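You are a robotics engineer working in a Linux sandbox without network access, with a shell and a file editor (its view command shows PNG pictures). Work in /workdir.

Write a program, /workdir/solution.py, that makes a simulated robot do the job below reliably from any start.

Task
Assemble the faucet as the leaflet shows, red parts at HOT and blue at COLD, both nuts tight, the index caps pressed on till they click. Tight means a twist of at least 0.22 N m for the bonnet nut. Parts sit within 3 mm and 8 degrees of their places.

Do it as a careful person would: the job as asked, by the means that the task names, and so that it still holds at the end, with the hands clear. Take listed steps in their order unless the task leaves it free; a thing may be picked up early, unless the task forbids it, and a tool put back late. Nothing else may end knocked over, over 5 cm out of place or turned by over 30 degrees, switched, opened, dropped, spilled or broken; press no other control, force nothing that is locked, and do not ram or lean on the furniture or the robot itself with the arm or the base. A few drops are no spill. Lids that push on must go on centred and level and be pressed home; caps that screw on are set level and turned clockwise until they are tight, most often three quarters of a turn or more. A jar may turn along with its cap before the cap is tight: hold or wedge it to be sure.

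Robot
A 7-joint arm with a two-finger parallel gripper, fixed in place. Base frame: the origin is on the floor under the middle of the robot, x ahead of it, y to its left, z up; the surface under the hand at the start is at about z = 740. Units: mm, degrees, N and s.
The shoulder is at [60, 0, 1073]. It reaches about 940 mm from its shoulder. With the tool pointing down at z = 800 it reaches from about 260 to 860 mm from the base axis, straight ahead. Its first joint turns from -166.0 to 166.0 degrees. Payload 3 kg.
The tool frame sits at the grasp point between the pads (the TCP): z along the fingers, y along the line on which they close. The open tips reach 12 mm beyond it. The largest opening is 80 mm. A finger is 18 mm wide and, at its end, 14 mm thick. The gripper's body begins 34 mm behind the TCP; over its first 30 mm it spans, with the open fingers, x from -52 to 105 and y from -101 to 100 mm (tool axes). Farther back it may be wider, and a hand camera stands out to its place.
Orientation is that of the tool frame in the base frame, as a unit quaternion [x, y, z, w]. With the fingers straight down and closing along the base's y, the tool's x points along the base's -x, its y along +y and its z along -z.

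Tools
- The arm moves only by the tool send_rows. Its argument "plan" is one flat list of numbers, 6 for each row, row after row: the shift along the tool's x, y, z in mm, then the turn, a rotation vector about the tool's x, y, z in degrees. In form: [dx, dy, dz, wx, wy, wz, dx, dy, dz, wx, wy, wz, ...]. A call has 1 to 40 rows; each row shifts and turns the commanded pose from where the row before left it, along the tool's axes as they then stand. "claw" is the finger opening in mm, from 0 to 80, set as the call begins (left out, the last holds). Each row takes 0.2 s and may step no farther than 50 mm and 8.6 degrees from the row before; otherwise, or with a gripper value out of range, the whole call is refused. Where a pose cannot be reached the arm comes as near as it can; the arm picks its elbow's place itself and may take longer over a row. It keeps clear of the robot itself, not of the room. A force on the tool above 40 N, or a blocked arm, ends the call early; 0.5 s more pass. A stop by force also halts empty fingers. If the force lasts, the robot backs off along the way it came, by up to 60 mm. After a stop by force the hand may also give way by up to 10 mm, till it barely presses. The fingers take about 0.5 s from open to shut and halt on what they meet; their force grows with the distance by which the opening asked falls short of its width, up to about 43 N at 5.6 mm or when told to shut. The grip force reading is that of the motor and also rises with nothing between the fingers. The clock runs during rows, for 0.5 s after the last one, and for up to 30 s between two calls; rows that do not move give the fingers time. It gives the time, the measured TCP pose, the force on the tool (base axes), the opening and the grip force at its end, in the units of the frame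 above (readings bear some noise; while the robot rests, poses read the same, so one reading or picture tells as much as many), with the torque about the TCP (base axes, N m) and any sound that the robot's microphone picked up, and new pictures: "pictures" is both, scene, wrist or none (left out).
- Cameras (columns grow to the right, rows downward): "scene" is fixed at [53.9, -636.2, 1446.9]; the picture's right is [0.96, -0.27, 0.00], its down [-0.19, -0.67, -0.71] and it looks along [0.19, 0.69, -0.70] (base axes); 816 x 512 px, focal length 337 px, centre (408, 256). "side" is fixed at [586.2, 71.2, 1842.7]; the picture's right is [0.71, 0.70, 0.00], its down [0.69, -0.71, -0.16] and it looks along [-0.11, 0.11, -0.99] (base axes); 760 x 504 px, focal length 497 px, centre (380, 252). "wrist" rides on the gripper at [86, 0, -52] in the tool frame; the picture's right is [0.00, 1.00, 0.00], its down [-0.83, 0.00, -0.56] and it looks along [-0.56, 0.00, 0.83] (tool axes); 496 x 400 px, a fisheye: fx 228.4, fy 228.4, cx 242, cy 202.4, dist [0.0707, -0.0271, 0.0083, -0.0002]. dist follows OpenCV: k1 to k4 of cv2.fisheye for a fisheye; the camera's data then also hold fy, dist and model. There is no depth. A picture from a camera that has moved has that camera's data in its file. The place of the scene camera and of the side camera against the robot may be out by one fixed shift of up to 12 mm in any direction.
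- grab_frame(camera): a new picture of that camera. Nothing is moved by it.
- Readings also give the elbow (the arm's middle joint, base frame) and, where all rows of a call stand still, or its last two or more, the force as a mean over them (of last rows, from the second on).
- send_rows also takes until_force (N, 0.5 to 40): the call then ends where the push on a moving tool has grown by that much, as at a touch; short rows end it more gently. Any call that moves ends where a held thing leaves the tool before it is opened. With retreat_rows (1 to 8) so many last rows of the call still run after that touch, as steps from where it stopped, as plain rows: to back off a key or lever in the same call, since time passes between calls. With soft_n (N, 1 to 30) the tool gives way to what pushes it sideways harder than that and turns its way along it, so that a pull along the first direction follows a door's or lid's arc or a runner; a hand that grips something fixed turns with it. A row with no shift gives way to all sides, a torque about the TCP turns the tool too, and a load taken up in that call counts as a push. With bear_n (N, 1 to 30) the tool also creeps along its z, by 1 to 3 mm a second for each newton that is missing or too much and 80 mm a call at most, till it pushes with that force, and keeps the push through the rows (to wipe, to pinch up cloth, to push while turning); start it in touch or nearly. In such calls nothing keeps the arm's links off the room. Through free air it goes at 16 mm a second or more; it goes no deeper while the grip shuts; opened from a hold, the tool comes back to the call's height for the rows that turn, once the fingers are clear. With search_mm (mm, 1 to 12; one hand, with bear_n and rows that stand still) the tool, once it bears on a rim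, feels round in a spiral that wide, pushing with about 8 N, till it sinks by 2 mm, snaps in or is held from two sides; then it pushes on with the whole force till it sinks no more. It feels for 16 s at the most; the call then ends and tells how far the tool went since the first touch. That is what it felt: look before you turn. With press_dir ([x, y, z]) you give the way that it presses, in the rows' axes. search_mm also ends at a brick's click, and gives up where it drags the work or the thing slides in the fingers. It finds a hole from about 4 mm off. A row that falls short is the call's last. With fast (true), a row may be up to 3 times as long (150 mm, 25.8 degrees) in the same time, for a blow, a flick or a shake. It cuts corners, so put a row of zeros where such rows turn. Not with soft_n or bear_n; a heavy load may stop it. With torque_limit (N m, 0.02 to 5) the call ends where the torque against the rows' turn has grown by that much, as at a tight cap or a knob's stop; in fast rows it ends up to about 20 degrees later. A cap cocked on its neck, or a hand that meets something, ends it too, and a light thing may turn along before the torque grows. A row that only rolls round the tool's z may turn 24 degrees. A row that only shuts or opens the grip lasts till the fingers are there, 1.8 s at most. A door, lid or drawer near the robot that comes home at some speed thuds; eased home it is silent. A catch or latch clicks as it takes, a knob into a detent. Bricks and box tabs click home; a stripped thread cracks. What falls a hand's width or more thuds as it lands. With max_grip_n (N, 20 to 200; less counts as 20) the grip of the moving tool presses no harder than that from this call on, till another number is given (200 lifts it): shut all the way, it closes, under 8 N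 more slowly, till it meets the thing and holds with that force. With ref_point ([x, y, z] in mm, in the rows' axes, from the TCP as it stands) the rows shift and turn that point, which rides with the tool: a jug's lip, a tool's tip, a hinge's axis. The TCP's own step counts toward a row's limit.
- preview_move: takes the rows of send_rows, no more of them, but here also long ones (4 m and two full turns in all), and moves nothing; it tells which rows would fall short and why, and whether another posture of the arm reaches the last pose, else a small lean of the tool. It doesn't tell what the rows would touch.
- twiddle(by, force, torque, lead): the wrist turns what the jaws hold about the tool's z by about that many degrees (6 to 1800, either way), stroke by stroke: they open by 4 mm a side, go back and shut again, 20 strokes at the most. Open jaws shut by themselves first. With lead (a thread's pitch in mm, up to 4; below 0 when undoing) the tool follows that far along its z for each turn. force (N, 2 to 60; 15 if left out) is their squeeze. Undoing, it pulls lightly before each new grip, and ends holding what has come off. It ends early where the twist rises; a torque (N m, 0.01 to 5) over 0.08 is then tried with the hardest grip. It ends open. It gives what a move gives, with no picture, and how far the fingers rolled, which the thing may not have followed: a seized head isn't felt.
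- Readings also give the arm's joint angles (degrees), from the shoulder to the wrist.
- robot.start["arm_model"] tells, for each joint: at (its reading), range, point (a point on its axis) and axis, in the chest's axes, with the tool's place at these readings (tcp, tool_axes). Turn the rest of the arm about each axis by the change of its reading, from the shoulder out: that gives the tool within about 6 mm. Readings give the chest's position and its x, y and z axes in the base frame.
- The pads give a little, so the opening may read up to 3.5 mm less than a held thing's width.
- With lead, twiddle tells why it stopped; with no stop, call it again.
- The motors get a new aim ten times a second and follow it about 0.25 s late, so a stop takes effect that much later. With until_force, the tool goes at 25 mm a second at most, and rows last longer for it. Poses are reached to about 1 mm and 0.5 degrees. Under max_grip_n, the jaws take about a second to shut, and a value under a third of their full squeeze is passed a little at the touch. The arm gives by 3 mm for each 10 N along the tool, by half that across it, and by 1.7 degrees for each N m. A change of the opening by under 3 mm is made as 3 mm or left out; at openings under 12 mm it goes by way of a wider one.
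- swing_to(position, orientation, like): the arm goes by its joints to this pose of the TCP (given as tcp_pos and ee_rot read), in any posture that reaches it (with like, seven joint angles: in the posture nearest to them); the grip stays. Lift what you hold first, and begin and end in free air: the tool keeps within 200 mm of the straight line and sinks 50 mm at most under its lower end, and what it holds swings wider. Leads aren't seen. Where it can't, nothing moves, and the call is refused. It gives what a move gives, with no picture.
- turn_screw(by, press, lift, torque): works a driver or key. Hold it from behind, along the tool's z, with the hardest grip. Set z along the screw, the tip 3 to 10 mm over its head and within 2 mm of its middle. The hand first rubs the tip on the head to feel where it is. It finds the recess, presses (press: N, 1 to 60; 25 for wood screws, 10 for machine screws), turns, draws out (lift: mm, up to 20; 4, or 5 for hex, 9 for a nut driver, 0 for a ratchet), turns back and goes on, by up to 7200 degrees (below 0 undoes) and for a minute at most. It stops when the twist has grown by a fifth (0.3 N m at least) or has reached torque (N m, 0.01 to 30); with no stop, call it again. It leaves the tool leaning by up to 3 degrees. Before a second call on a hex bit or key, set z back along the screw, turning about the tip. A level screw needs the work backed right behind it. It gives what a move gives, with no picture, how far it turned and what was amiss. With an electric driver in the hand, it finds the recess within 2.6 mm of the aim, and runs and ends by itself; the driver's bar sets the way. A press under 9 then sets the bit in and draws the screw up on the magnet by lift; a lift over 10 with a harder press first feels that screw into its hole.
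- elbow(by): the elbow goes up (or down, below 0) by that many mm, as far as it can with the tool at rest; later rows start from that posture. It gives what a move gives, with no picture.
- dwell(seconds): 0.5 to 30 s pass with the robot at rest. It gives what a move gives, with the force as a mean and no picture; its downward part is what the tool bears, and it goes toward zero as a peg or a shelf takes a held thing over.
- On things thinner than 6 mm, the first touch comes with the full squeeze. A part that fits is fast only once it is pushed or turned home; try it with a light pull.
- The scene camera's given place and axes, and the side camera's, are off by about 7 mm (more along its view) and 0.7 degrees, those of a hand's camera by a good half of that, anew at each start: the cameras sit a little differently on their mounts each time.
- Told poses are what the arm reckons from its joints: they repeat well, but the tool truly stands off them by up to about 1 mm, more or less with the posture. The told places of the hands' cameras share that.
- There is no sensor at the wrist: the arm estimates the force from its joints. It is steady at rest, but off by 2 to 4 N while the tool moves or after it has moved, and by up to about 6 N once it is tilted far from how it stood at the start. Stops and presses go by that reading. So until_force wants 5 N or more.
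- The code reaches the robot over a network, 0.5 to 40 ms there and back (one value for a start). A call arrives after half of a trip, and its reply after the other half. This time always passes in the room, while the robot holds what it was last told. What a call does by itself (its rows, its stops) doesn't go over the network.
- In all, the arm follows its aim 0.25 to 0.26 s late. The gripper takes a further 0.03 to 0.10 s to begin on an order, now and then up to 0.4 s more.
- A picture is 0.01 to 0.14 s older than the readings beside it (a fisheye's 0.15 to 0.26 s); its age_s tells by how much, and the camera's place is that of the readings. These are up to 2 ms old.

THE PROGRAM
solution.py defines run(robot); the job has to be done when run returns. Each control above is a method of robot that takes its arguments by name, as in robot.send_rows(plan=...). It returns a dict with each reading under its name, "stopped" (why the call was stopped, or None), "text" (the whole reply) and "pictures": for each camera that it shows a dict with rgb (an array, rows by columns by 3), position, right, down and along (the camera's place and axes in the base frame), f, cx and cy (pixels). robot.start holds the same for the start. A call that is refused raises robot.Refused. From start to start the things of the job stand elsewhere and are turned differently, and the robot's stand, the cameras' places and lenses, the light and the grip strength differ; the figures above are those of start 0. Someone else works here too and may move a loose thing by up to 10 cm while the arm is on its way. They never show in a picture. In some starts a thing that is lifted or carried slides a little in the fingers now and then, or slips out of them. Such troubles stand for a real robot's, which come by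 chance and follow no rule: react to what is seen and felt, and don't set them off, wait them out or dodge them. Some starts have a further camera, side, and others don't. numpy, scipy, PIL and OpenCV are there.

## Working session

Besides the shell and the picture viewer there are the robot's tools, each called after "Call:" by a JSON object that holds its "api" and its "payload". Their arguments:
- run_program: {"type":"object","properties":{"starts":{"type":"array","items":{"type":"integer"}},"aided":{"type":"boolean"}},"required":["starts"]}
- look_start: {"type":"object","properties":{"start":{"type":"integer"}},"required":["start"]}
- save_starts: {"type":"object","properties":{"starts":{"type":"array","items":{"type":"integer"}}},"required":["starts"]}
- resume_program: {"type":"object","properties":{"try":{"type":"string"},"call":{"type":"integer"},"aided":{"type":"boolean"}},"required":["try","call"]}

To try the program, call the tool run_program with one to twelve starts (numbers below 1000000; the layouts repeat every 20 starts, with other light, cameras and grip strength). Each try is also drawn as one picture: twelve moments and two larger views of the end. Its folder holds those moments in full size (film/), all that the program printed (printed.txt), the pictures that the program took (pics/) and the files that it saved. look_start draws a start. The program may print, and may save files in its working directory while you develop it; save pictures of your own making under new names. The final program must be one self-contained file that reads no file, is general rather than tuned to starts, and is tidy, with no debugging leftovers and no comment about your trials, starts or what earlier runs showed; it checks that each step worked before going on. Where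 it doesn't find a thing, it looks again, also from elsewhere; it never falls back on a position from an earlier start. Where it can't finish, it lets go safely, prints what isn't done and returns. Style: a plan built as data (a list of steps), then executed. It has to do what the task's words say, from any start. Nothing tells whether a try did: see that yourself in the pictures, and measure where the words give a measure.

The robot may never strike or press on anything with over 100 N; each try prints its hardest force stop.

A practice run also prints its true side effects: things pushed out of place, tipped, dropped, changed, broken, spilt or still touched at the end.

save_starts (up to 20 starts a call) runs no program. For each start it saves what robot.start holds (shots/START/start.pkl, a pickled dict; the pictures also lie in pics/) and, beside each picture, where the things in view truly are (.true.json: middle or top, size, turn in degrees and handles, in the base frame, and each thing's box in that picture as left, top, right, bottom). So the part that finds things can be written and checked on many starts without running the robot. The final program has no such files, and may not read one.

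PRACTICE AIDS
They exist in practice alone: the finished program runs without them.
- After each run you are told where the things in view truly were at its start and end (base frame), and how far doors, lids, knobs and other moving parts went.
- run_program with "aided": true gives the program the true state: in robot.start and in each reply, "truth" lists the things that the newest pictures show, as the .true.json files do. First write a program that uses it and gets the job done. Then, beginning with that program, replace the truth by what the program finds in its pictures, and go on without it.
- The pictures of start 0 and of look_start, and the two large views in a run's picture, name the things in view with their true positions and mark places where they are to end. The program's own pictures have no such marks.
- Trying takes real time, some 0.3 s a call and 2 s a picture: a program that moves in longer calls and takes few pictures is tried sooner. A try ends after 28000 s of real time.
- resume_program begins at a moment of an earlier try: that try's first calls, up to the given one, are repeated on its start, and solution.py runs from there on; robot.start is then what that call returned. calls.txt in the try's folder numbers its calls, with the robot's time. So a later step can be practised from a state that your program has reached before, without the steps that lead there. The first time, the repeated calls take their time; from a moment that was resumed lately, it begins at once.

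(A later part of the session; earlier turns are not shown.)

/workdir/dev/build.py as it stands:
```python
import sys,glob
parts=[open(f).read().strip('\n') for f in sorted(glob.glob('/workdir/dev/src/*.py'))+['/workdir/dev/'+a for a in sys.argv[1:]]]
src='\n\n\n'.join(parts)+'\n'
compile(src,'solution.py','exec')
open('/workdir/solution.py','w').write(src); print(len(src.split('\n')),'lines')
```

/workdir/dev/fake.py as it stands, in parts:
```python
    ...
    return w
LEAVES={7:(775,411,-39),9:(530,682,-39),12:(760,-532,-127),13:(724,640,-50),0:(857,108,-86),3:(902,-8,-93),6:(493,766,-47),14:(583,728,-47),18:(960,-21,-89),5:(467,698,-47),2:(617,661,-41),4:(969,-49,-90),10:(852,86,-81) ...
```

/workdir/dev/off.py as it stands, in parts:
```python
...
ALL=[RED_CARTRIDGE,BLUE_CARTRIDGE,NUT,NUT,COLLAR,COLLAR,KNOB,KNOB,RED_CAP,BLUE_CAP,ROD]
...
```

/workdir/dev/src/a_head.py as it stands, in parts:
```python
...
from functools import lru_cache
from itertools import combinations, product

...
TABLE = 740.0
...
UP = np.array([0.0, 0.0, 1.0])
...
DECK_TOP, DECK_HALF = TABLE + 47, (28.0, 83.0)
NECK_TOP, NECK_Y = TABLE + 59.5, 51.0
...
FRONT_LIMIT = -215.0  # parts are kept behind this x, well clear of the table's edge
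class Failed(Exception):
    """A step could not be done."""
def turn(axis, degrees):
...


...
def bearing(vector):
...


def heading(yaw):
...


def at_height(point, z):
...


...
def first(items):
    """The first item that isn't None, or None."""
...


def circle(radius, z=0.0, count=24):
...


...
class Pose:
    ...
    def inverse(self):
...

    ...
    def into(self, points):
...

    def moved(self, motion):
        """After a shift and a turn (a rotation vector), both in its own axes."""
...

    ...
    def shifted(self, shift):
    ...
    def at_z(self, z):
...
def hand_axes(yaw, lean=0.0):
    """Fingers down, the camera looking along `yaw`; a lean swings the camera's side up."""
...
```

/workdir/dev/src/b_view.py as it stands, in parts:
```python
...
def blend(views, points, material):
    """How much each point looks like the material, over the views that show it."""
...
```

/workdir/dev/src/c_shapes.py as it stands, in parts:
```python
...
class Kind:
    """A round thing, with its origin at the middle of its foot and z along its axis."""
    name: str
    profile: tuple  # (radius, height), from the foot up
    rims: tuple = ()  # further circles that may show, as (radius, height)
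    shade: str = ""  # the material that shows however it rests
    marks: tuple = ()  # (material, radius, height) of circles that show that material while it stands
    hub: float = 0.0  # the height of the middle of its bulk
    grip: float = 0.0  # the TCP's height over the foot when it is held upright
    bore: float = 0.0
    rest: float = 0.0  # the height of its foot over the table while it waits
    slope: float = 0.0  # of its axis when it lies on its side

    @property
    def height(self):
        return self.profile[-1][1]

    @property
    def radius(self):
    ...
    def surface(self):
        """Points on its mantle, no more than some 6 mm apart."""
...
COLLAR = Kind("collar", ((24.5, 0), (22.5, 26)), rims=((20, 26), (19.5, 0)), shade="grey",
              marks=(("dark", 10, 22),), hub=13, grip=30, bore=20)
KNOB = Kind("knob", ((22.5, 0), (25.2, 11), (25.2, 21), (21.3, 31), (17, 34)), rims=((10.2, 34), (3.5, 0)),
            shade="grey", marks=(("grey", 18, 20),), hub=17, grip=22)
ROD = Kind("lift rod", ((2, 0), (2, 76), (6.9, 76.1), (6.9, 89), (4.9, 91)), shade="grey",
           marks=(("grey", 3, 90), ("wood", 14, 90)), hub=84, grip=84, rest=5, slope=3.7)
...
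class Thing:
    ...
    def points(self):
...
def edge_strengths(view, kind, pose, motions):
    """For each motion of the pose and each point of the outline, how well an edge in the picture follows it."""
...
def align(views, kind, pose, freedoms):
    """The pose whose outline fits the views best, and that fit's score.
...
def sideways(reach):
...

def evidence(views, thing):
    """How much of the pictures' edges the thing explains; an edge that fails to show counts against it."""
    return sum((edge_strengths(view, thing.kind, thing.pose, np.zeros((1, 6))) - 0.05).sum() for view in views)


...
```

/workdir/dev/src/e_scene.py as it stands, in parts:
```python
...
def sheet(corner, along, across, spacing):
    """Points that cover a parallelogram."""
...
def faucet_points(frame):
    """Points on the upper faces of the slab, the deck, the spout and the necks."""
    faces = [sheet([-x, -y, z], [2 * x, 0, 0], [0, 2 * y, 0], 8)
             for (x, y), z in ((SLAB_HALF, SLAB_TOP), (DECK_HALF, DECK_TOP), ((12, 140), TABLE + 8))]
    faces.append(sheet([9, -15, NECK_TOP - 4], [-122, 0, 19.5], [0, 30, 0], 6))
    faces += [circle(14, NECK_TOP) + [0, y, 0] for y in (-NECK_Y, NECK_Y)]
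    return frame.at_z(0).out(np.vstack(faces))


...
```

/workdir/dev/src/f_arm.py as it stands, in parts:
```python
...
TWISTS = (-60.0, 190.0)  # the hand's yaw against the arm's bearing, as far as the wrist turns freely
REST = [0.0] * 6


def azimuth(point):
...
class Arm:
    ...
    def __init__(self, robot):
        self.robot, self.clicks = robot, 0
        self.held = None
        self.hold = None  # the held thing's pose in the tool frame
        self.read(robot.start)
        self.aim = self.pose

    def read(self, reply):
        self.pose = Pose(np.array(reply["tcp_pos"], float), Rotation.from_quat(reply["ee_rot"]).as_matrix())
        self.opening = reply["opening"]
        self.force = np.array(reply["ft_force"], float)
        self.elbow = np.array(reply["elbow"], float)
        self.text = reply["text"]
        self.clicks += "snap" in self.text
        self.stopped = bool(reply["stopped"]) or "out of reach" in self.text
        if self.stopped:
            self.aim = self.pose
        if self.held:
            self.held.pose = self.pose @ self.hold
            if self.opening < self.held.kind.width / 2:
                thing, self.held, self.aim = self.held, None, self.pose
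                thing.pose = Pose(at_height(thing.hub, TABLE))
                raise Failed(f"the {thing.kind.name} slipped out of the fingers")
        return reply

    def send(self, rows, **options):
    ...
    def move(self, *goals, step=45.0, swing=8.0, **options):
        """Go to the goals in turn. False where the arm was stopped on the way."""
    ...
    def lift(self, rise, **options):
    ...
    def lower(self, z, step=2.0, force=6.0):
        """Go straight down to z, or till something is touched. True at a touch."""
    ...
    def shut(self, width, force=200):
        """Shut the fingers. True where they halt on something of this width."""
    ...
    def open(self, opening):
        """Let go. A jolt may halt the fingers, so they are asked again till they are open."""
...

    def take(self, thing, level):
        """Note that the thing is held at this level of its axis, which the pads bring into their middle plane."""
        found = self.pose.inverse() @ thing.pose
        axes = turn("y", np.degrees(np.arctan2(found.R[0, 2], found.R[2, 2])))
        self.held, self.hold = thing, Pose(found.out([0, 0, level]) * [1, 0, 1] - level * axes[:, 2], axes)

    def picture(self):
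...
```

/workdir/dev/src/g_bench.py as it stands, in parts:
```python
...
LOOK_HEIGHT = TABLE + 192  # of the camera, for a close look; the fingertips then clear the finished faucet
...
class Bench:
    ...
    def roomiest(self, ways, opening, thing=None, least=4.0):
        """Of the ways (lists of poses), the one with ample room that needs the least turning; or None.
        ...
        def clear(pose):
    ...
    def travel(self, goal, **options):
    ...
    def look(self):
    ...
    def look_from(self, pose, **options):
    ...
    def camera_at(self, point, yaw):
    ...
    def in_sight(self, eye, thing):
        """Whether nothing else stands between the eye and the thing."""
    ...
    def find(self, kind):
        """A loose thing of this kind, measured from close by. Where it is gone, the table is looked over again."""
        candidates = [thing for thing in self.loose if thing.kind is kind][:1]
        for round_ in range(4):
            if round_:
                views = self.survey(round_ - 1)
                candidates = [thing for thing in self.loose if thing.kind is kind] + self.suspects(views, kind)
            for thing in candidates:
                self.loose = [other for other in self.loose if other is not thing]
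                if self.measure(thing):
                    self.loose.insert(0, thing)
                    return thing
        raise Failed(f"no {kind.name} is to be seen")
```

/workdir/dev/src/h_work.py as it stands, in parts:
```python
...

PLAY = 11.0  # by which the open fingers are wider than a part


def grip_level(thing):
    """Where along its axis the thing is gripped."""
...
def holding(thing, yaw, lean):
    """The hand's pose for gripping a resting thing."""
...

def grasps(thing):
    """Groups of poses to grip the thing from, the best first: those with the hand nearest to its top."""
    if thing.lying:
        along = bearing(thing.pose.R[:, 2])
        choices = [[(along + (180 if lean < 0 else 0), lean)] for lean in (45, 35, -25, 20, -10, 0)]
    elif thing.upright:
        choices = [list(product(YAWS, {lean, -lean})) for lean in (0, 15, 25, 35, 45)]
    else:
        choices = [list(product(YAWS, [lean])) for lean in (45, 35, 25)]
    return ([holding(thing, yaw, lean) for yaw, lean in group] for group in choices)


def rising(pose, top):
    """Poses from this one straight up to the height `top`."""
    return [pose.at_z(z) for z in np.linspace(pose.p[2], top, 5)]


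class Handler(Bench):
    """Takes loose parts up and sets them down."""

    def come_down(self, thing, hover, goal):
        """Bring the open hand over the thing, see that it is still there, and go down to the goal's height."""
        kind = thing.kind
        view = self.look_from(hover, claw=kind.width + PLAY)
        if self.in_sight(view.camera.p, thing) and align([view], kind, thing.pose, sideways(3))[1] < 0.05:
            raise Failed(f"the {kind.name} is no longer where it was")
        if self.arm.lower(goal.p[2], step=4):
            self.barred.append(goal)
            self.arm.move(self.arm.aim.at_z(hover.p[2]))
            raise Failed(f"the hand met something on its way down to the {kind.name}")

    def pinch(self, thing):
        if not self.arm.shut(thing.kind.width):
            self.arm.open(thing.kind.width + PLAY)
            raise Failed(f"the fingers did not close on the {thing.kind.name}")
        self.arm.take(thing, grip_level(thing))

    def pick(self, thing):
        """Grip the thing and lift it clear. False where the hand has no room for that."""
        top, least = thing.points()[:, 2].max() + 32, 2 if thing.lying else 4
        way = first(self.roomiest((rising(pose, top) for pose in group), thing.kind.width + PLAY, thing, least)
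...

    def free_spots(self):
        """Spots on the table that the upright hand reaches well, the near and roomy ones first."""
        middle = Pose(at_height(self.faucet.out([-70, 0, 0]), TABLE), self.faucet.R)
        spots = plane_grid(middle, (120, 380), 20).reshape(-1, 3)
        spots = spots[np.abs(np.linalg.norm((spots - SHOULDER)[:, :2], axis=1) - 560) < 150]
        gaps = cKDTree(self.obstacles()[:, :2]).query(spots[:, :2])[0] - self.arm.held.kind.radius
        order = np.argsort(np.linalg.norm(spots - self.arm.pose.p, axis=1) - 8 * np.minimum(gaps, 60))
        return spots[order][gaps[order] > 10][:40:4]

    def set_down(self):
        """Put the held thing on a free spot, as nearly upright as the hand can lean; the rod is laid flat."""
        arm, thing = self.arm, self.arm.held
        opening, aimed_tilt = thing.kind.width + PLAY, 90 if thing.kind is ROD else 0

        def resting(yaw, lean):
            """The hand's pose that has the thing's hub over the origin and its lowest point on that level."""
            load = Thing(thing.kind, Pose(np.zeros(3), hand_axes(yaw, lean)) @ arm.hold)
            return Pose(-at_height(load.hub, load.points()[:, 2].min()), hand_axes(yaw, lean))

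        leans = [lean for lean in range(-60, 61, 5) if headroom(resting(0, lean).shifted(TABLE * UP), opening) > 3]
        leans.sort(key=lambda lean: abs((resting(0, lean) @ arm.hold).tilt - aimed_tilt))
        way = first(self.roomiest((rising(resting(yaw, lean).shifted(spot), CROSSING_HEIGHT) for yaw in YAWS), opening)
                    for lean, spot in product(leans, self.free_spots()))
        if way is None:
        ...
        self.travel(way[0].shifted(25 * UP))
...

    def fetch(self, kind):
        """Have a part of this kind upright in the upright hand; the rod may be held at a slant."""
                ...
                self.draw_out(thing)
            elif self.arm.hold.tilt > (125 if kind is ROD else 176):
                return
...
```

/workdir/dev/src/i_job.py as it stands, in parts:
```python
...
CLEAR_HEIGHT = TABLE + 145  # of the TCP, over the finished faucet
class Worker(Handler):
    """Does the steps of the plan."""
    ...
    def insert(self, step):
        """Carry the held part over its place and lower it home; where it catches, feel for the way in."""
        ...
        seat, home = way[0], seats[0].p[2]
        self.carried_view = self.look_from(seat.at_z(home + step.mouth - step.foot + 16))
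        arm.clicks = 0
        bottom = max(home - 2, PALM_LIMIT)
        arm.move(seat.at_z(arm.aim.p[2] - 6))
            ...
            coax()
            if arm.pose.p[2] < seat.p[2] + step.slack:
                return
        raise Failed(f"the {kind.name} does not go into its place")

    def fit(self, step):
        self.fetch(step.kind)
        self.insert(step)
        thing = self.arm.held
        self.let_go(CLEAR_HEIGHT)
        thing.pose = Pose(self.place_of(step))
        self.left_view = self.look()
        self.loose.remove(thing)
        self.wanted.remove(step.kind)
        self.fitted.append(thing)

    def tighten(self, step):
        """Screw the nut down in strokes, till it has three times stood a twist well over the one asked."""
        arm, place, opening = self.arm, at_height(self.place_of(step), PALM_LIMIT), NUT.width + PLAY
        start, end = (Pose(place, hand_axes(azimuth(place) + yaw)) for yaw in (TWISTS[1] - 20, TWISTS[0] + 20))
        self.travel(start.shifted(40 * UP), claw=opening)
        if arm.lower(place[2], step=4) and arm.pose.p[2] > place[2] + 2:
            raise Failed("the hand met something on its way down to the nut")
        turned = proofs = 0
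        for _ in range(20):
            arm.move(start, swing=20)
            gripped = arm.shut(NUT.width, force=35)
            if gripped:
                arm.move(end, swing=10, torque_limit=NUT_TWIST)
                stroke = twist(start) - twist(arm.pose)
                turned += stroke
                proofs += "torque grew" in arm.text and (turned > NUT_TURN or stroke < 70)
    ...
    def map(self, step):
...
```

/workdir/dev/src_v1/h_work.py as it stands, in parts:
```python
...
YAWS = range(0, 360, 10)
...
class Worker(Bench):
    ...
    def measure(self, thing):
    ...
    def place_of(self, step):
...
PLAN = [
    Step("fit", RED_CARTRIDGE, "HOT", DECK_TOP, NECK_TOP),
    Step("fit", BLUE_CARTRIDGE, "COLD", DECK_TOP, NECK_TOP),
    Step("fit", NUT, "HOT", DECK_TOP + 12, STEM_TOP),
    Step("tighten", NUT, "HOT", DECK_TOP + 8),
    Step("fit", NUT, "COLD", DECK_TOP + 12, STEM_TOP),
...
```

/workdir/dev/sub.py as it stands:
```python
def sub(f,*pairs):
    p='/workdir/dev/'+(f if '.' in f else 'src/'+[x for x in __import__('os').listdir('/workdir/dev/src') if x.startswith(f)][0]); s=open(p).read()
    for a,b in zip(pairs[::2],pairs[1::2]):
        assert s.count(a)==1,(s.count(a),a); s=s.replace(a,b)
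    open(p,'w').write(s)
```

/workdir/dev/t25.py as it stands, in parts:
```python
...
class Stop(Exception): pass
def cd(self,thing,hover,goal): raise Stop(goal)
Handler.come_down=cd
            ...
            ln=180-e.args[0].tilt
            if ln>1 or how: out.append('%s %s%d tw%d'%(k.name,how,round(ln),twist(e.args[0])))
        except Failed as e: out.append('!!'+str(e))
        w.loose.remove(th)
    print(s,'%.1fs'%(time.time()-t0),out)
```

View /workdir/dev/v.png

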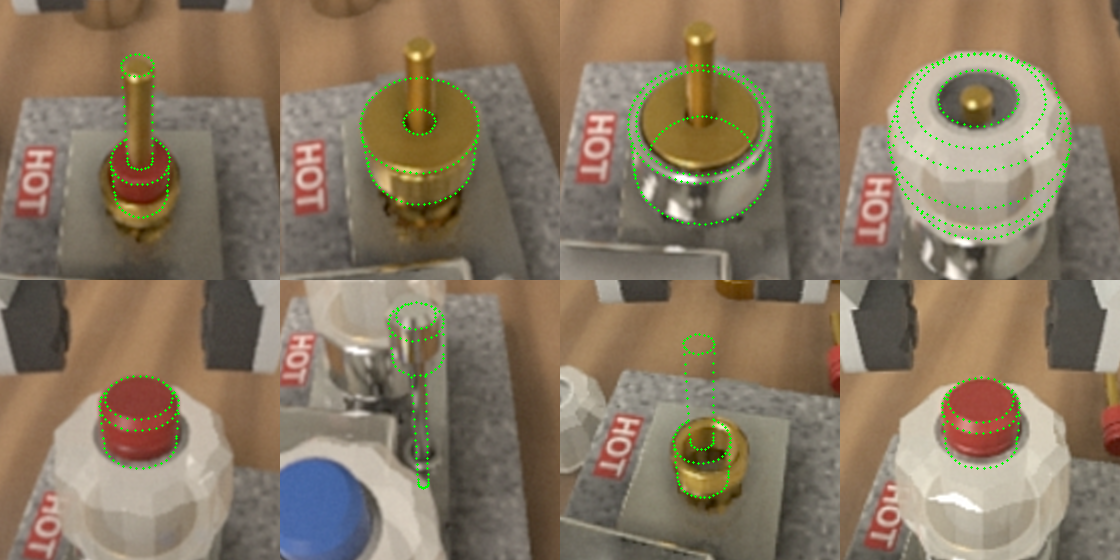

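```bash
cd /workdir/dev && grep -h "look<insert" /workdir/runs/025_*/log.txt | grep rod | sed 's/.*held//' ; python - <<'E'
from sub import sub
sub('c','''    bore: float = 0.0
''','''    bore: float = 0.0  # the radius of the hollow that goes right through it
    wall: float = 0.0  # the opening at which the fingers hold it by its wall, if they can
    contrast: float = 0.1  # the least score of its outline where it shows well
''','grip=30, bore=20)','grip=30, bore=20, wall=6)','hub=17, grip=22)','hub=17, grip=22, contrast=0.055)',
'''def evidence(views, thing):''','''def slid(view, kind, hold):
    """The held thing's new pose in the tool frame, where it has clearly slid or swung between the pads; or None."""
    pivot = np.array([0, 0, kind.grip - 6])
    slides = np.array(list(product(np.arange(-2, 28.1, 1), np.arange(-32, 32.1, 2))))
    motions = np.array([[*(pivot - turn("y", swing) @ (pivot + drop * UP)), 0, swing, 0] for drop, swing in slides])
    scores = edge_strengths(view, kind, view.tool @ hold, motions).mean(1)
    if scores[(np.abs(slides) <= (2, 4)).all(1)].max() < 0.7 * scores.max():
        return hold.moved(motions[np.argmax(scores)])
    return None


def shows_at(view, kind, pose):
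    """Whether both the outline and the material of such a thing show at this pose."""
    pose, outline = align([view], kind, pose, sideways(5))
    return outline > kind.contrast and blend([view], pose.out(kind.surface()), kind.shade).mean() > 0.2


def evidence(views, thing):''')
sub('e','''    """Points on the upper faces of the slab, the deck, the spout and the necks."""''','''    """Points on the slab, the deck, the spout with its aerator, and the necks."""''',
'''    faces.append(sheet([9, -15, NECK_TOP - 4], [-122, 0, 19.5], [0, 30, 0], 6))
''','''    faces += [sheet([9, -14, NECK_TOP - depth], [-122, 0, 19.5], [0, 28, 0], 7) for depth in (4, 14, 24)]
    faces.append(circle(10, DECK_TOP - 4) - [100, 0, 0])
''')
sub('f','''        self.hold = None  # the held thing's pose in the tool frame
''','''        self.hold, self.span = None, 0.0  # the held thing's pose in the tool frame, and its width between the pads
''','''            if self.opening < self.held.kind.width / 2:
                thing, self.held, self.aim = self.held, None, self.pose
                thing.pose = Pose(at_height(thing.hub, TABLE))
''','''            if self.opening < self.span / 2 or "left the tool" in self.text:
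                thing = self.held
                thing.pose = Pose(at_height(thing.hub, TABLE))
                self.open(self.span + PLAY)
''','''    def take(self, thing, level):
        """Note that the thing is held at this level of its axis, which the pads bring into their middle plane."""
        found = self.pose.inverse() @ thing.pose
        axes = turn("y", np.degrees(np.arctan2(found.R[0, 2], found.R[2, 2])))
        self.held, self.hold = thing, Pose(found.out([0, 0, level]) * [1, 0, 1] - level * axes[:, 2], axes)
''','''    def take(self, thing, level, span):
        """Grip the thing at this level of its axis; the pads centre it and bring its axis into their plane."""
        if not self.shut(span):
            self.open(span + PLAY)
            raise Failed(f"the fingers did not close on the {thing.kind.name}")
        found = self.pose.inverse() @ thing.pose
        axes = turn("y", np.degrees(np.arctan2(found.R[0, 2], found.R[2, 2])))
        x, y, z = found.out([0, 0, level])
        self.held, self.span = thing, span
        self.hold = Pose([x, np.sign(y) * (thing.kind.width - span) / 2, z] - level * axes[:, 2], axes)
''','REST = [0.0] * 6\n','REST = [0.0] * 6\nPLAY = 11.0  # by which the open fingers are wider than what they are to grip\n')
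sub('g','''                self.loose = [other for other in self.loose if other is not thing]
                if self.measure(thing):
                    self.loose.insert(0, thing)
                    return thing
''','''                found = self.measure(thing)
                self.loose = [other for other in self.loose if other is not thing]
                if found:
                    self.loose.insert(0, thing)
                    return thing
''')
s=open('src/h_work.py').read()
a=s.index('def grasps'); b=s.index('    def free_spots')
s=s[:a]+'''def grasps(thing):
    """Groups of poses to grip the thing from, each with the span it is gripped over; the best group first."""
    kind = thing.kind
    if thing.lying:
        along = bearing(thing.pose.R[:, 2])
        groups = [[(along + (180 if lean < 0 else 0), lean)] for lean in (45, 35, -25, 20, -10, 0)]
    else:
        leans = (0, 15, 25, 35, 45) if thing.upright else (45, 35, 25)
        groups = [list(product(YAWS, {lean, -lean})) for lean in leans]
    for group in groups:
        yield kind.width, [holding(thing, yaw, lean) for yaw, lean in group]
    for group in groups[:3] if kind.wall and thing.upright else ():
        aside = (kind.width - kind.wall) / 2
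        yield kind.wall, [holding(thing, yaw, lean).shifted(aside * heading(yaw + side))
                          for yaw, lean in group for side in (-90, 90)]


def rising(pose, top):
    """Poses from this one straight up to the height `top`."""
    return [pose.at_z(z) for z in np.linspace(pose.p[2], top, 5)]


class Handler(Bench):
    """Takes loose parts up and sets them down."""

    def come_down(self, thing, hover, goal, span):
        """Bring the open hand over the thing, see that it is still there, and go down to the goal's height."""
        arm, kind = self.arm, thing.kind
        view = self.look_from(hover, claw=span + PLAY)
        if self.in_sight(view.camera.p, thing) and align([view], kind, thing.pose, sideways(3))[1] < 0.05:
            raise Failed(f"the {kind.name} is no longer where it was")
        if arm.lower(goal.p[2], step=4) and arm.lower(goal.p[2]):
            self.barred.append(goal)
            arm.move(arm.aim.at_z(hover.p[2]))
            raise Failed(f"the hand met something on its way down to the {kind.name}")

    def has_slid(self, view):
        """Whether the view shows the held thing shifted in the fingers; its new pose is then noted."""
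        hold = slid(view, self.arm.held.kind, self.arm.hold)
        self.arm.hold = hold or self.arm.hold
        return bool(hold)

    def pick(self, thing):
        """Grip the thing and lift it clear. False where the hand has no room for that."""
        arm, top = self.arm, thing.points()[:, 2].max() + 32
        for span, poses in grasps(thing):
            way = self.roomiest((rising(pose, top) for pose in poses), span + PLAY, thing, 2 if thing.lying else 4)
            if way:
                self.come_down(thing, way[-1], way[0], span)
                arm.take(thing, grip_level(thing), span)
                arm.lift(45)
                if thing.upright and self.has_slid(self.look()):
                    arm.lower(way[0].p[2])
                    self.let_go(top + 30)
                    raise Failed(f"the {thing.kind.name} slid in the fingers and was put back")
                return True
        return False

    def draw_out(self, thing):
        """Reach in low, take a hemmed-in thing with the fingertips, and slide it into the open."""
        arm, span, top = self.arm, thing.kind.width, thing.points()[:, 2].max() + 45

        def ways(short, pull):
            for yaw, lean in product(range(0, 360, 3), (-30, 35, 42, 48)):
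                out = np.sign(lean) * heading(yaw)
                inner = holding(thing, yaw, lean).shifted(short * out)
                if self.faucet.into(thing.hub + pull * out)[0] > FRONT_LIMIT:
                    way = [inner.shifted(back * out) for back in range(0, pull + 1, 10)]
                    yield way[:-1] + rising(way[-1], top)

        way = first(self.roomiest(ways(short, pull), span + PLAY, thing, least) for (short, least), pull in
                    product(((0, 4), (span / 7, 4), (span / 3.6, 4), (span / 3.6, -8)), (80, 40)))
        if way is None or thing.lying:
            raise Failed(f"there is no room to grip the {thing.kind.name}")
        inner, outer, hover = way[0], way[-5], way[-1]
        self.come_down(thing, hover, outer, span)
        try:
            if not (arm.move(inner, step=4, until_force=6) or arm.move(inner, step=2, until_force=6)):
                self.barred.append(inner)
                raise Failed(f"the hand met something on its way in to the {thing.kind.name}")
            arm.take(thing, grip_level(thing), span)
            arm.move(inner.shifted(1.5 * UP), outer.shifted(1.5 * UP), step=6)
            arm.lower(outer.p[2] - 1)
        finally:
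            arm.open(span + PLAY)
            arm.move(outer, hover, step=15)

    def let_go(self, top):
        """Open the fingers and rise to the height `top`."""
        self.arm.open(self.arm.span + PLAY)
        self.arm.move(self.arm.aim.at_z(top), step=20)

'''+s[b:]
s=s.replace('PLAY = 11.0  # by which the open fingers are wider than a part\n\n\n','')
open('src/h_work.py','w').write(s)
sub('h','opening, aimed_tilt = thing.kind.width + PLAY, 90','opening, aimed_tilt = arm.span + PLAY, 90',
'elif self.arm.hold.tilt > (125 if kind is ROD else 176):','elif self.arm.span == kind.width and self.arm.hold.tilt > (125 if kind is ROD else 176):')
sub('i','''        self.carried_view = self.look_from(seat.at_z(home + step.mouth - step.foot + 16))
        arm.clicks = 0
''','''        if self.has_slid(self.look_from(seat.at_z(home + step.mouth - step.foot + 16))):
            raise Failed(f"the {kind.name} slid in the fingers")
        arm.clicks = 0
''','''            if arm.pose.p[2] < seat.p[2] + step.slack:
                return
        raise Failed(f"the {kind.name} does not go into its place")

    def fit(self, step):
        self.fetch(step.kind)
        self.insert(step)
        thing = self.arm.held
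        self.let_go(CLEAR_HEIGHT)
        thing.pose = Pose(self.place_of(step))
        self.left_view = self.look()
        self.loose.remove(thing)
        self.wanted.remove(step.kind)
        self.fitted.append(thing)
''','''            if arm.pose.p[2] < seat.p[2] + step.slack:
                break
        if not -5 < arm.pose.p[2] - seat.p[2] < step.slack:
            raise Failed(f"the {kind.name} does not go into its place")

    def sits(self, thing):
        """Whether the thing shows in its place: from where the hand is, from straight above or from a slant."""
        above = at_height(thing.pose.p, LOOK_HEIGHT)
        poses = (self.camera_at(above - offset * heading(azimuth(above) + yaw), azimuth(above) + yaw)
                 for offset, yaw in ((0, 80), (86, 0), (86, 170)))
        views = chain([self.look()], map(self.look_from, poses))
        return any(shows_at(view, thing.kind, thing.pose) for view in views)

    def fit(self, step):
        """Fetch the part, put it in its place, and see that it sits there."""
        seated = Thing(step.kind, Pose(self.place_of(step)))

        def left_there():
            return [thing for thing in self.loose if np.linalg.norm((thing.hub - seated.hub)[:2]) < 20]

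        if not (left_there() and self.sits(seated)):
            self.fetch(step.kind)
            self.insert(step)
            self.let_go(CLEAR_HEIGHT)
            if not self.sits(seated):
                raise Failed(f"the {step.kind.name} does not show in its place")
        self.loose = [thing for thing in self.loose if thing not in left_there()]
        self.wanted.remove(step.kind)
        self.fitted.append(seated)
''')
sub('a','from itertools import combinations, product','from itertools import chain, combinations, product')
sub('t25.py','def cd(self,thing,hover,goal): raise Stop(goal)','def cd(self,thing,hover,goal,span): raise Stop(goal,span!=thing.kind.width)',"if ln>1 or how:","how+='W'*e.args[1]\n            if ln>1 or how:",'        w.loose.remove(th)\n','''        w.loose.remove(th); j=ALL.index(k)+(ALL.count(k)==2 and not any(t.kind is k for t in w.loose)); st=[s for s in PLAN if s.action=='fit'][j]; w.fitted.append(Thing(k,Pose(w.place_of(st))))\n''')
sub('fake.py','LEAVES={','LEAVES={11:(920,75,-81),15:(900,114,-81),16:(849,205,-87),19:(537,767,-51),')
E
python t25.py
```

```text
[('red cap', 18.8), ('lift rod', 13.8), ('blue cap', 18.8), ('collar', 45.9), ('bonnet nut', 36.2), ('red cartridge', 8.0), ('blue cartridge', 8.0), ('knob', 50.4)]
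0 1.3s ['bonnet nut 25 tw38']
1 1.3s ['knob 15 tw63']
2 1.2s ['bonnet nut 15 tw47', 'blue cap 15 tw152']
3 1.8s ['bonnet nut D48 tw134', 'bonnet nut 15 tw46', 'knob 15 tw184']
4 1.2s ['blue cartridge 45 tw159']
5 1.2s []
6 1.2s ['blue cartridge 15 tw64', 'bonnet nut 15 tw121', 'bonnet nut 15 tw55']
7 1.2s ['red cartridge 15 tw126']
8 1.5s []
9 1.4s []
10 1.3s ['bonnet nut 15 tw62']
11 1.4s ['collar 15 tw64']
12 1.8s ['collar W15 tw104']
13 1.7s ['collar W15 tw66', 'knob 15 tw74']
14 1.2s []
15 1.2s []
16 1.4s ['knob 45 tw132']
17 1.1s ['red cartridge 15 tw52', 'bonnet nut 15 tw141']
18 1.2s ['blue cartridge 35 tw18', 'collar 15 tw26']
19 1.3s []
```

```bash
cd /workdir/dev && grep -h "^[0-9. ]*look<look_from<insert" /workdir/runs/025_*/log.txt | grep rod | sed 's/.*tw/tw/; s/ o .*held//' ; python - <<'E'
from sub import sub
sub('f','''                thing = self.held
                thing.pose''','''                thing, self.aim = self.held, self.pose
                thing.pose''')
E
cat > inject.py <<'E'
_run0 = run
def run(robot):
    """dev only: drops parts on purpose, to exercise the recovery"""
    rng=np.random.default_rng(int(abs(np.asarray(robot.start['pictures']['wrist']['rgb']).sum())%100000))
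    done=set(); insert=Worker.insert
    def insert2(self,step):
        arm=self.arm
        if step in done or rng.random()>P_DROP: done.add(step); return insert(self,step)
        done.add(step); kind=step.kind
        if kind is ROD or rng.random()<0.25:
            goal=Pose(at_height(self.place_of(step),900),arm.aim.R); f=rng.uniform(.3,.8)
            self.travel(Pose(at_height(arm.aim.p+f*(goal.p-arm.aim.p),880 if kind is ROD else 860),arm.aim.R)); how='high'
        else:
            spot=self.free_spots()[0]; lean=rng.choice([40,50,58]); how='lean %d'%lean
            way=self.roomiest(([Pose(at_height(spot,775+kind.grip),hand_axes(y,lean))] for y in rng.permutation(YAWS)[:6]),80)
            if way: self.travel(way[0])
        held,arm.held=arm.held,None
        arm.send([REST]*4,claw=80); arm.send([REST]*4,claw=0)
        t=robot.grab_frame(camera='scene').get('truth') or []
        print('INJECT',kind.name,how,[(round(x['tilt']),x['centre']) for x in t if kind.name.split()[-1] in x['name'] and kind.name.split()[0] in x['name'] and np.linalg.norm((x['centre']-arm.pose.p)[:2])<250 and x['centre'][2]<795][:2])
        arm.held=held; arm.send([REST])
    Worker.insert=insert2
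    _run0(robot)
P_DROP=0.6
E
python build.py inject.py log.py
```

```text
tw 82 ln 1 lift rod off [0.7 0.4 0.2] tilt 2/2 
tw 86 ln 1 lift rod off [1.1 0.8 0.3] tilt 2/2 
tw 106 ln 0 lift rod off [ 1.3  0.3 -0.4] tilt 2/2 
tw 82 ln 0 lift rod off [0.7 1.  0.5] tilt 2/2 
tw 91 ln 0 lift rod off [ 0.   1.  -0.3] tilt 2/2 
tw 77 ln 0 lift rod off [1.5 0.7 0.4] tilt 2/2 
tw 67 ln 0 lift rod off [-0.8  0.2  0.3] tilt 1/1 
tw 74 ln 1 lift rod off [ 1.2 -0.6 -0.5] tilt 1/1 
1384 lines
```

Call:
{"api": "run_program", "payload": {"starts": [113,112,105,108,109,114], "aided": true}}

```text
start 113: the program ran to its end; ended at 900 s after 494 calls; force stops 0; side effects: none; picture: runs/026_start113/film.png
truly, at the start (base frame, mm): red valve cartridge middle [274.0, 611.0, 772.0], turned -92.0 degrees; chrome collar middle [367.0, 456.0, 753.0], turned -4.0 degrees; acrylic knob middle [635.0, 321.0, 757.0], turned 171.0 degrees; blue valve cartridge middle [495.0, 590.0, 772.0], turned -98.0 degrees; chrome collar middle [471.0, 387.0, 753.0], turned 24.0 degrees; acrylic knob middle [780.0, 338.0, 757.0], turned -149.0 degrees; lift rod middle [758.0, 245.0, 790.0], turned -76.0 degrees; bonnet nut middle [250.0, 502.0, 750.0], turned -88.0 degrees; red index cap middle [569.0, 171.0, 747.0], turned -168.0 degrees; bonnet nut middle [478.0, 660.0, 750.0], turned 65.0 degrees; blue index cap middle [544.0, 315.0, 747.0], turned 59.0 degrees
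truly, at the end (base frame, mm): red valve cartridge middle [459.0, 517.0, 819.0], turned -98.0 degrees; chrome collar middle [458.0, 518.0, 800.0], turned 95.0 degrees; acrylic knob middle [459.0, 518.0, 832.0], turned -169.0 degrees; blue valve cartridge middle [532.0, 445.0, 819.0], turned -109.0 degrees; chrome collar middle [532.0, 444.0, 800.0], turned 133.0 degrees; acrylic knob middle [532.0, 445.0, 832.0], turned -148.0 degrees; lift rod middle [758.0, 245.0, 790.0], turned -76.0 degrees; bonnet nut middle [459.0, 517.0, 805.0], turned -54.0 degrees; red index cap middle [459.0, 517.0, 852.0], turned -138.0 degrees; bonnet nut middle [531.0, 445.0, 805.0], turned 41.0 degrees; blue index cap middle [473.0, 319.0, 747.0], turned -174.0 degrees; rod block middle [756.0, 245.0, 755.0], turned -76.0 degrees; leaflet middle [724.0, 640.0, 873.0], turned -50.0 degrees
[28] INJECT red cartridge lean 50 [(90, [243.0, 565.0, 750.0])]
[30] fit the red cartridge at HOT: the red cartridge slipped out of the fingers
[79] INJECT blue cartridge high []
[81] fit the blue cartridge at COLD: the blue cartridge slipped out of the fingers
[103] fit the bonnet nut at HOT: the bonnet nut is no longer where it was
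[121] insert2<fit [349.4 509.8 860.3] heard: thud
[122] INJECT bonnet nut high [(0, [350.0, 509.0, 750.0]), (0, [471.0, 726.0, 750.0])]
[124] fit the bonnet nut at HOT: the bonnet nut slipped out of the fingers
[259] INJECT collar lean 50 [(0, [367.0, 456.0, 753.0]), (0, [486.0, 319.0, 753.0])]
[261] fit the collar at HOT: the collar slipped out of the fingers
[295] INJECT collar high [(0, [460.0, 316.0, 753.0])]
[297] fit the collar at COLD: the collar slipped out of the fingers
[397] INJECT blue cap lean 58 [(180, [557.0, 265.0, 747.0])]
[399] fit the blue cap at COLD: the blue cap slipped out of the fingers
[421] insert<insert2<fit [530.5 447.5 869.1] search: [-0.1, 1.5, -0.3]
[422] fit the blue cap at COLD: the blue cap does not go into its place
[441] insert<insert2<fit [530.4 446.6 869.7] search: [-0.7, 1.0, -0.3]
[442] fit the blue cap at COLD: the blue cap does not go into its place
[461] insert<insert2<fit [528.9 447.9 868.5] search: [-1.5, 1.0, -0.3]
[462] fit the blue cap at COLD: the blue cap does not go into its place
[481] insert<insert2<fit [529.4 447.8 869.5] search: [-0.8, 0.7, -0.3]
[482] fit the blue cap at COLD: the blue cap does not go into its place
[482] Not done: fit the blue cap at COLD; press the blue cap at COLD; fit the lift rod at centre

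start 112: the program ran to its end; ended at 763 s after 449 calls; force stops 0; side effects: none; picture: runs/026_start112/film.png
truly, at the start (base frame, mm): red valve cartridge middle [545.0, -91.0, 772.0], turned 56.0 degrees; chrome collar middle [625.0, -104.0, 753.0], turned -93.0 degrees; acrylic knob middle [175.0, -535.0, 757.0], turned -124.0 degrees; blue valve cartridge middle [502.0, -505.0, 772.0], turned -30.0 degrees; chrome collar middle [492.0, -293.0, 753.0], turned -85.0 degrees; acrylic knob middle [356.0, -683.0, 757.0], turned 160.0 degrees; lift rod middle [314.0, -539.0, 790.0], turned -146.0 degrees; bonnet nut middle [705.0, -153.0, 750.0], turned 142.0 degrees; red index cap middle [236.0, -435.0, 747.0], turned -168.0 degrees; bonnet nut middle [781.0, -176.0, 750.0], turned -167.0 degrees; blue index cap middle [339.0, -452.0, 747.0], turned 176.0 degrees; rod block middle [313.0, -537.0, 755.0], turned -146.0 degrees
truly, at the end (base frame, mm): red valve cartridge middle [553.0, -353.0, 819.0], turned 25.0 degrees; chrome collar middle [480.0, -426.0, 800.0], turned -123.0 degrees; acrylic knob middle [481.0, -425.0, 832.0], turned -84.0 degrees; blue valve cartridge middle [480.0, -425.0, 819.0], turned -29.0 degrees; chrome collar middle [553.0, -354.0, 800.0], turned -119.0 degrees; acrylic knob middle [553.0, -353.0, 832.0], turned -160.0 degrees; lift rod middle [314.0, -539.0, 790.0], turned -146.0 degrees; bonnet nut middle [552.0, -353.0, 805.0], turned 106.0 degrees; red index cap middle [553.0, -353.0, 852.0], turned -138.0 degrees; bonnet nut middle [480.0, -425.0, 805.0], turned 148.0 degrees; blue index cap middle [487.0, -433.0, 857.0], turned -54.0 degrees; rod block middle [313.0, -537.0, 755.0],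 turned -146.0 degrees; leaflet middle [760.0, -532.0, 873.0], turned -127.0 degrees
[34] INJECT red cartridge lean 58 [(90, [536.0, -81.0, 750.0])]
[36] fit the red cartridge at HOT: the red cartridge slipped out of the fingers
[156] insert2<fit [ 627.3 -303.2  859.9] heard: thud
[157] INJECT bonnet nut high [(0, [682.0, -325.0, 750.0])]
[159] fit the bonnet nut at COLD: the bonnet nut slipped out of the fingers
[237] fit the collar at HOT: the collar is no longer where it was
[256] INJECT collar lean 58 [(0, [625.0, -104.0, 753.0]), (0, [459.0, -201.0, 753.0])]
[258] fit the collar at HOT: the collar slipped out of the fingers
[357] INJECT blue cap lean 50 [(180, [328.0, -435.0, 747.0])]
[359] fit the blue cap at COLD: the blue cap slipped out of the fingers
[382] SLIDE feel_down<insert<insert2 held blue cap off [-0.6 -0.1 -2.7] tilt 180/180 was [-1.   0.2  0. ] 180
[382] insert<insert2<fit [ 480.5 -426.3  866.5] search: [-0.1, -0.4, -2.7]
[397] press the blue cap at COLD: the blue cap did not click home
[408] press the blue cap at COLD: the blue cap did not click home
[420] press the blue cap at COLD: the blue cap did not click home
[432] press the blue cap at COLD: the blue cap did not click home
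[444] press the blue cap at COLD: the blue cap did not click home
[444] Not done: press the blue cap at COLD; fit the lift rod at centre

start 105: the program ran to its end; ended at 611 s after 351 calls; force stops 0; side effects: none; picture: runs/026_start105/film.png
truly, at the start (base frame, mm): red valve cartridge middle [119.0, 687.0, 772.0], turned 78.0 degrees; chrome collar middle [-75.0, 642.0, 753.0], turned 14.0 degrees; acrylic knob middle [477.0, 312.0, 757.0], turned 55.0 degrees; blue valve cartridge middle [243.0, 421.0, 772.0], turned -146.0 degrees; chrome collar middle [347.0, 341.0, 753.0], turned -2.0 degrees; acrylic knob middle [627.0, 367.0, 757.0], turned 178.0 degrees; lift rod middle [531.0, 120.0, 790.0], turned -28.0 degrees; bonnet nut middle [99.0, 593.0, 750.0], turned 120.0 degrees; red index cap middle [521.0, 243.0, 747.0], turned -53.0 degrees; bonnet nut middle [234.0, 665.0, 750.0], turned 106.0 degrees; blue index cap middle [325.0, 240.0, 747.0], turned -117.0 degrees; rod block middle [529.0, 119.0, 755.0], turned -28.0 degrees; leaflet middle [467.0, 698.0, 873.0], turned -47.0 degrees
truly, at the end (base frame, mm): red valve cartridge middle [317.0, 517.0, 819.0], turned -65.0 degrees; chrome collar middle [390.0, 446.0, 800.0], turned -64.0 degrees; acrylic knob middle [318.0, 518.0, 832.0], turned 96.0 degrees; blue valve cartridge middle [390.0, 445.0, 819.0], turned -165.0 degrees; chrome collar middle [318.0, 518.0, 800.0], turned 40.0 degrees; acrylic knob middle [390.0, 445.0, 832.0], turned -163.0 degrees; lift rod middle [368.0, 494.0, 810.0], turned 42.0 degrees; bonnet nut middle [390.0, 445.0, 805.0], turned 63.0 degrees; red index cap middle [317.0, 517.0, 852.0], turned -23.0 degrees; bonnet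 nut middle [317.0, 517.0, 805.0], turned 77.0 degrees; blue index cap middle [390.0, 445.0, 852.0], turned -110.0 degrees; leaflet middle [467.0, 698.0, 873.0], turned -47.0 degrees
[28] INJECT red cartridge lean 58 [(90, [88.0, 681.0, 750.0])]
[30] fit the red cartridge at HOT: the red cartridge slipped out of the fingers
[46] fit the red cartridge at HOT: the red cartridge is no longer where it was
[212] SLIDE move<lower<insert held collar off [0.3 0.4 0. ] tilt 4/4 was [-1.  -0.3  0.3] -0
[226] INJECT collar lean 40 [(0, [-21.0, 582.0, 753.0])]
[228] fit the collar at COLD: the collar slipped out of the fingers
[316] insert<insert2<fit [389.9 444.3 864.4] search: [-0.8, -0.9, -3.4]|stopped in row 2: it sank and bears again, or is held from two

start 108: the program ran to its end; ended at 657 s after 351 calls; force stops 1, the hardest at 54 N; side effects: none; picture: runs/026_start108/film.png
truly, at the start (base frame, mm): red valve cartridge middle [52.0, 628.0, 772.0], turned 115.0 degrees; chrome collar middle [116.0, 465.0, 753.0], turned -132.0 degrees; acrylic knob middle [520.0, 401.0, 757.0], turned 52.0 degrees; blue valve cartridge middle [236.0, 656.0, 772.0], turned 151.0 degrees; chrome collar middle [196.0, 428.0, 753.0], turned 132.0 degrees; acrylic knob middle [561.0, 185.0, 757.0], turned -136.0 degrees; lift rod middle [469.0, 268.0, 790.0], turned -13.0 degrees; bonnet nut middle [155.0, 636.0, 750.0], turned 4.0 degrees; red index cap middle [425.0, 139.0, 747.0], turned 18.0 degrees; bonnet nut middle [171.0, 555.0, 750.0], turned 28.0 degrees; blue index cap middle [348.0, 296.0, 747.0], turned 1.0 degrees; rod block middle [468.0, 267.0, 755.0], turned -13.0 degrees
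truly, at the end (base frame, mm): red valve cartridge middle [318.0, 517.0, 819.0], turned 85.0 degrees; chrome collar middle [391.0, 445.0, 800.0], turned -162.0 degrees; acrylic knob middle [318.0, 517.0, 832.0], turned 71.0 degrees; blue valve cartridge middle [390.0, 445.0, 819.0], turned 169.0 degrees; chrome collar middle [318.0, 518.0, 800.0], turned 121.0 degrees; acrylic knob middle [389.0, 445.0, 832.0], turned -113.0 degrees; lift rod middle [470.0, 268.0, 790.0], turned -13.0 degrees; bonnet nut middle [390.0, 445.0, 805.0], turned -55.0 degrees; red index cap middle [345.0, 388.0, 747.0], turned 37.0 degrees; bonnet nut middle [317.0, 517.0, 805.0], turned 28.0 degrees; blue index cap middle [348.0, 295.0, 747.0], turned 1.0 degrees; rod block middle [468.0, 267.0, 755.0], turned -13.0 degrees; leaflet middle [516.0, 694.0, 873.0], turned -41.0 degrees
[46] INJECT blue cartridge high [(90, [236.0, 639.0, 750.0])]
[48] fit the blue cartridge at COLD: the blue cartridge slipped out of the fingers
[99] INJECT bonnet nut lean 40 [(0, [155.0, 636.0, 750.0]), (0, [104.0, 577.0, 750.0])]
[101] fit the bonnet nut at HOT: the bonnet nut slipped out of the fingers
[164] INJECT bonnet nut lean 50 [(0, [176.0, 629.0, 750.0])]
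[166] fit the bonnet nut at COLD: the bonnet nut slipped out of the fingers
[288] insert2<fit [328.2 435.4 861.3] stopped in row 1: the force on the tool passed its limit at 54 N (the readings are from af
[289] INJECT red cap high [(180, [345.0, 388.0, 747.0])]
[291] fit the red cap at HOT: the red cap slipped out of the fingers
[310] fit the red cap at HOT: the hand met something on its way down to the red cap
[321] fit the red cap at HOT: the hand met something on its way down to the red cap
[330] draw_out<fetch<fit [302.6 311.9 786.5] out of reach, approached as far as the arm can: row 5 (row 5: joint 2, 5 at its end (1 is 
[331] draw_out<fetch<fit [303.5 311.8 777.1] out of reach, approached as far as the arm can: row 7 (row 7: joint 2, 5 at its end (1 is 
[332] fit the red cap at HOT: the hand met something on its way down to the red cap
[346] fit the red cap at HOT: the hand met something on its way in to the red cap
[346] Not done: fit the red cap at HOT; press the red cap at HOT; fit the blue cap at COLD; press the blue cap at COLD; fit the lift rod at centre

start 109: the program ran to its end; ended at 669 s after 365 calls; force stops 0; side effects: none; picture: runs/026_start109/film.png
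truly, at the start (base frame, mm): red valve cartridge middle [321.0, 637.0, 772.0], turned -74.0 degrees; chrome collar middle [116.0, 572.0, 753.0], turned 128.0 degrees; acrylic knob middle [323.0, 286.0, 757.0], turned 24.0 degrees; blue valve cartridge middle [250.0, 659.0, 772.0], turned -99.0 degrees; chrome collar middle [146.0, 434.0, 753.0], turned -170.0 degrees; acrylic knob middle [494.0, 415.0, 757.0], turned -80.0 degrees; lift rod middle [627.0, 238.0, 790.0], turned -58.0 degrees; bonnet nut middle [203.0, 752.0, 750.0], turned -23.0 degrees; red index cap middle [507.0, 142.0, 747.0], turned -49.0 degrees; bonnet nut middle [196.0, 629.0, 750.0], turned 127.0 degrees; blue index cap middle [474.0, 324.0, 747.0], turned -7.0 degrees; rod block middle [625.0, 238.0, 755.0], turned -58.0 degrees
truly, at the end (base frame, mm): red valve cartridge middle [318.0, 517.0, 819.0], turned -25.0 degrees; chrome collar middle [248.0, 510.0, 778.0], turned 128.0 degrees; acrylic knob middle [323.0, 286.0, 757.0], turned 24.0 degrees; blue valve cartridge middle [390.0, 445.0, 819.0], turned -103.0 degrees; chrome collar middle [318.0, 517.0, 800.0], turned 170.0 degrees; acrylic knob middle [494.0, 415.0, 757.0], turned -80.0 degrees; lift rod middle [627.0, 238.0, 790.0], turned -58.0 degrees; bonnet nut middle [390.0, 445.0, 805.0], turned -75.0 degrees; red index cap middle [507.0, 142.0, 747.0], turned -49.0 degrees; bonnet nut middle [317.0, 517.0, 805.0], turned 76.0 degrees; blue index cap middle [474.0, 324.0, 747.0], turned -7.0 degrees; rod block middle [625.0, 238.0, 755.0], turned -58.0 degrees
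[19] map: a valve neck does not show
[49] INJECT red cartridge lean 40 [(90, [98.0, 653.0, 750.0])]
[51] fit the red cartridge at HOT: the red cartridge slipped out of the fingers
[102] INJECT blue cartridge lean 50 [(90, [83.0, 680.0, 750.0])]
[104] fit the blue cartridge at COLD: the blue cartridge slipped out of the fingers
[153] INJECT bonnet nut lean 50 [(0, [203.0, 752.0, 750.0]), (0, [224.0, 627.0, 750.0])]
[155] fit the bonnet nut at HOT: the bonnet nut slipped out of the fingers
[283] INJECT collar high [(0, [248.0, 510.0, 778.0])]
[285] fit the collar at COLD: the collar slipped out of the fingers
[302] find<fetch<fit [-152.   519.1  874.2] out of reach, approached as far as the arm can: row 13 (row 13: the arm would meet the rob
[302] fit the collar at COLD: the arm was stopped on its way
[311] find<fetch<fit [-151.2  549.7  876.4] out of reach, approached as far as the arm can: row 21 (row 21: the arm would meet the rob
[311] fit the collar at COLD: the arm was stopped on its way
[338] find<fetch<fit [316.5 104.9 876.9] out of reach, approached as far as the arm can: row 3 (row 3: the arm would meet the robot
[338] fit the collar at COLD: the arm was stopped on its way
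[360] find<fetch<fit [325.8  79.  877.2] out of reach, approached as far as the arm can: row 5 (row 5: the arm would meet the robot
[360] fit the collar at COLD: the arm was stopped on its way
[360] Not done: fit the collar at COLD; fit the knob at HOT; fit the knob at COLD; fit the red cap at HOT; press the red cap at HOT; fit the blue cap at COLD; press the blue cap at COLD; fit the lift rod at centre

start 114: the program ran to its end; ended at 136 s after 69 calls; force stops 0; side effects: none; picture: runs/026_start114/film.png
truly, at the start (base frame, mm): red valve cartridge middle [187.0, 688.0, 772.0], turned -147.0 degrees; chrome collar middle [246.0, 716.0, 753.0], turned -50.0 degrees; acrylic knob middle [196.0, 507.0, 757.0], turned 79.0 degrees; blue valve cartridge middle [106.0, 530.0, 772.0], turned -179.0 degrees; chrome collar middle [425.0, 609.0, 753.0], turned 8.0 degrees; acrylic knob middle [396.0, 390.0, 757.0], turned 152.0 degrees; lift rod middle [595.0, 323.0, 790.0], turned -30.0 degrees; bonnet nut middle [62.0, 627.0, 750.0], turned -24.0 degrees; red index cap middle [406.0, 210.0, 747.0], turned 157.0 degrees; bonnet nut middle [162.0, 609.0, 750.0], turned 95.0 degrees; blue index cap middle [354.0, 242.0, 747.0], turned 176.0 degrees; rod block middle [594.0, 322.0, 755.0], turned -30.0 degrees
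truly, at the end (base frame, mm): red valve cartridge middle [249.0, 638.0, 751.0], turned -68.0 degrees; chrome collar middle [246.0, 716.0, 753.0], turned -50.0 degrees; acrylic knob middle [196.0, 507.0, 757.0], turned 79.0 degrees; blue valve cartridge middle [106.0, 530.0, 772.0], turned -179.0 degrees; chrome collar middle [425.0, 609.0, 753.0], turned 8.0 degrees; acrylic knob middle [396.0, 390.0, 757.0], turned 152.0 degrees; lift rod middle [595.0, 323.0, 790.0], turned -30.0 degrees; bonnet nut middle [62.0, 627.0, 750.0], turned -24.0 degrees; red index cap middle [406.0, 210.0, 747.0], turned 157.0 degrees; bonnet nut middle [162.0, 609.0, 750.0], turned 95.0 degrees; blue index cap middle [354.0, 242.0, 747.0], turned 176.0 degrees
[33] INJECT red cartridge high [(88, [249.0, 638.0, 751.0])]
[35] fit the red cartridge at HOT: the red cartridge slipped out of the fingers
[49] fit the red cartridge at HOT: there is no room to grip the red cartridge
[55] fit the red cartridge at HOT: there is no room to grip the red cartridge
[61] fit the red cartridge at HOT: there is no room to grip the red cartridge
[67] fit the red cartridge at HOT: there is no room to grip the red cartridge
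[67] Not done: fit the red cartridge at HOT; fit the blue cartridge at COLD; fit the bonnet nut at HOT; tighten the bonnet nut at HOT; fit the bonnet nut at COLD; tighten the bonnet nut at COLD; fit the collar at HOT; fit the collar at COLD; fit the knob at HOT; fit the knob at COLD; fit the red cap at HOT; press the red cap at HOT; fit the blue cap at COLD; press the blue cap at COLD; fit the lift rod at centre
```

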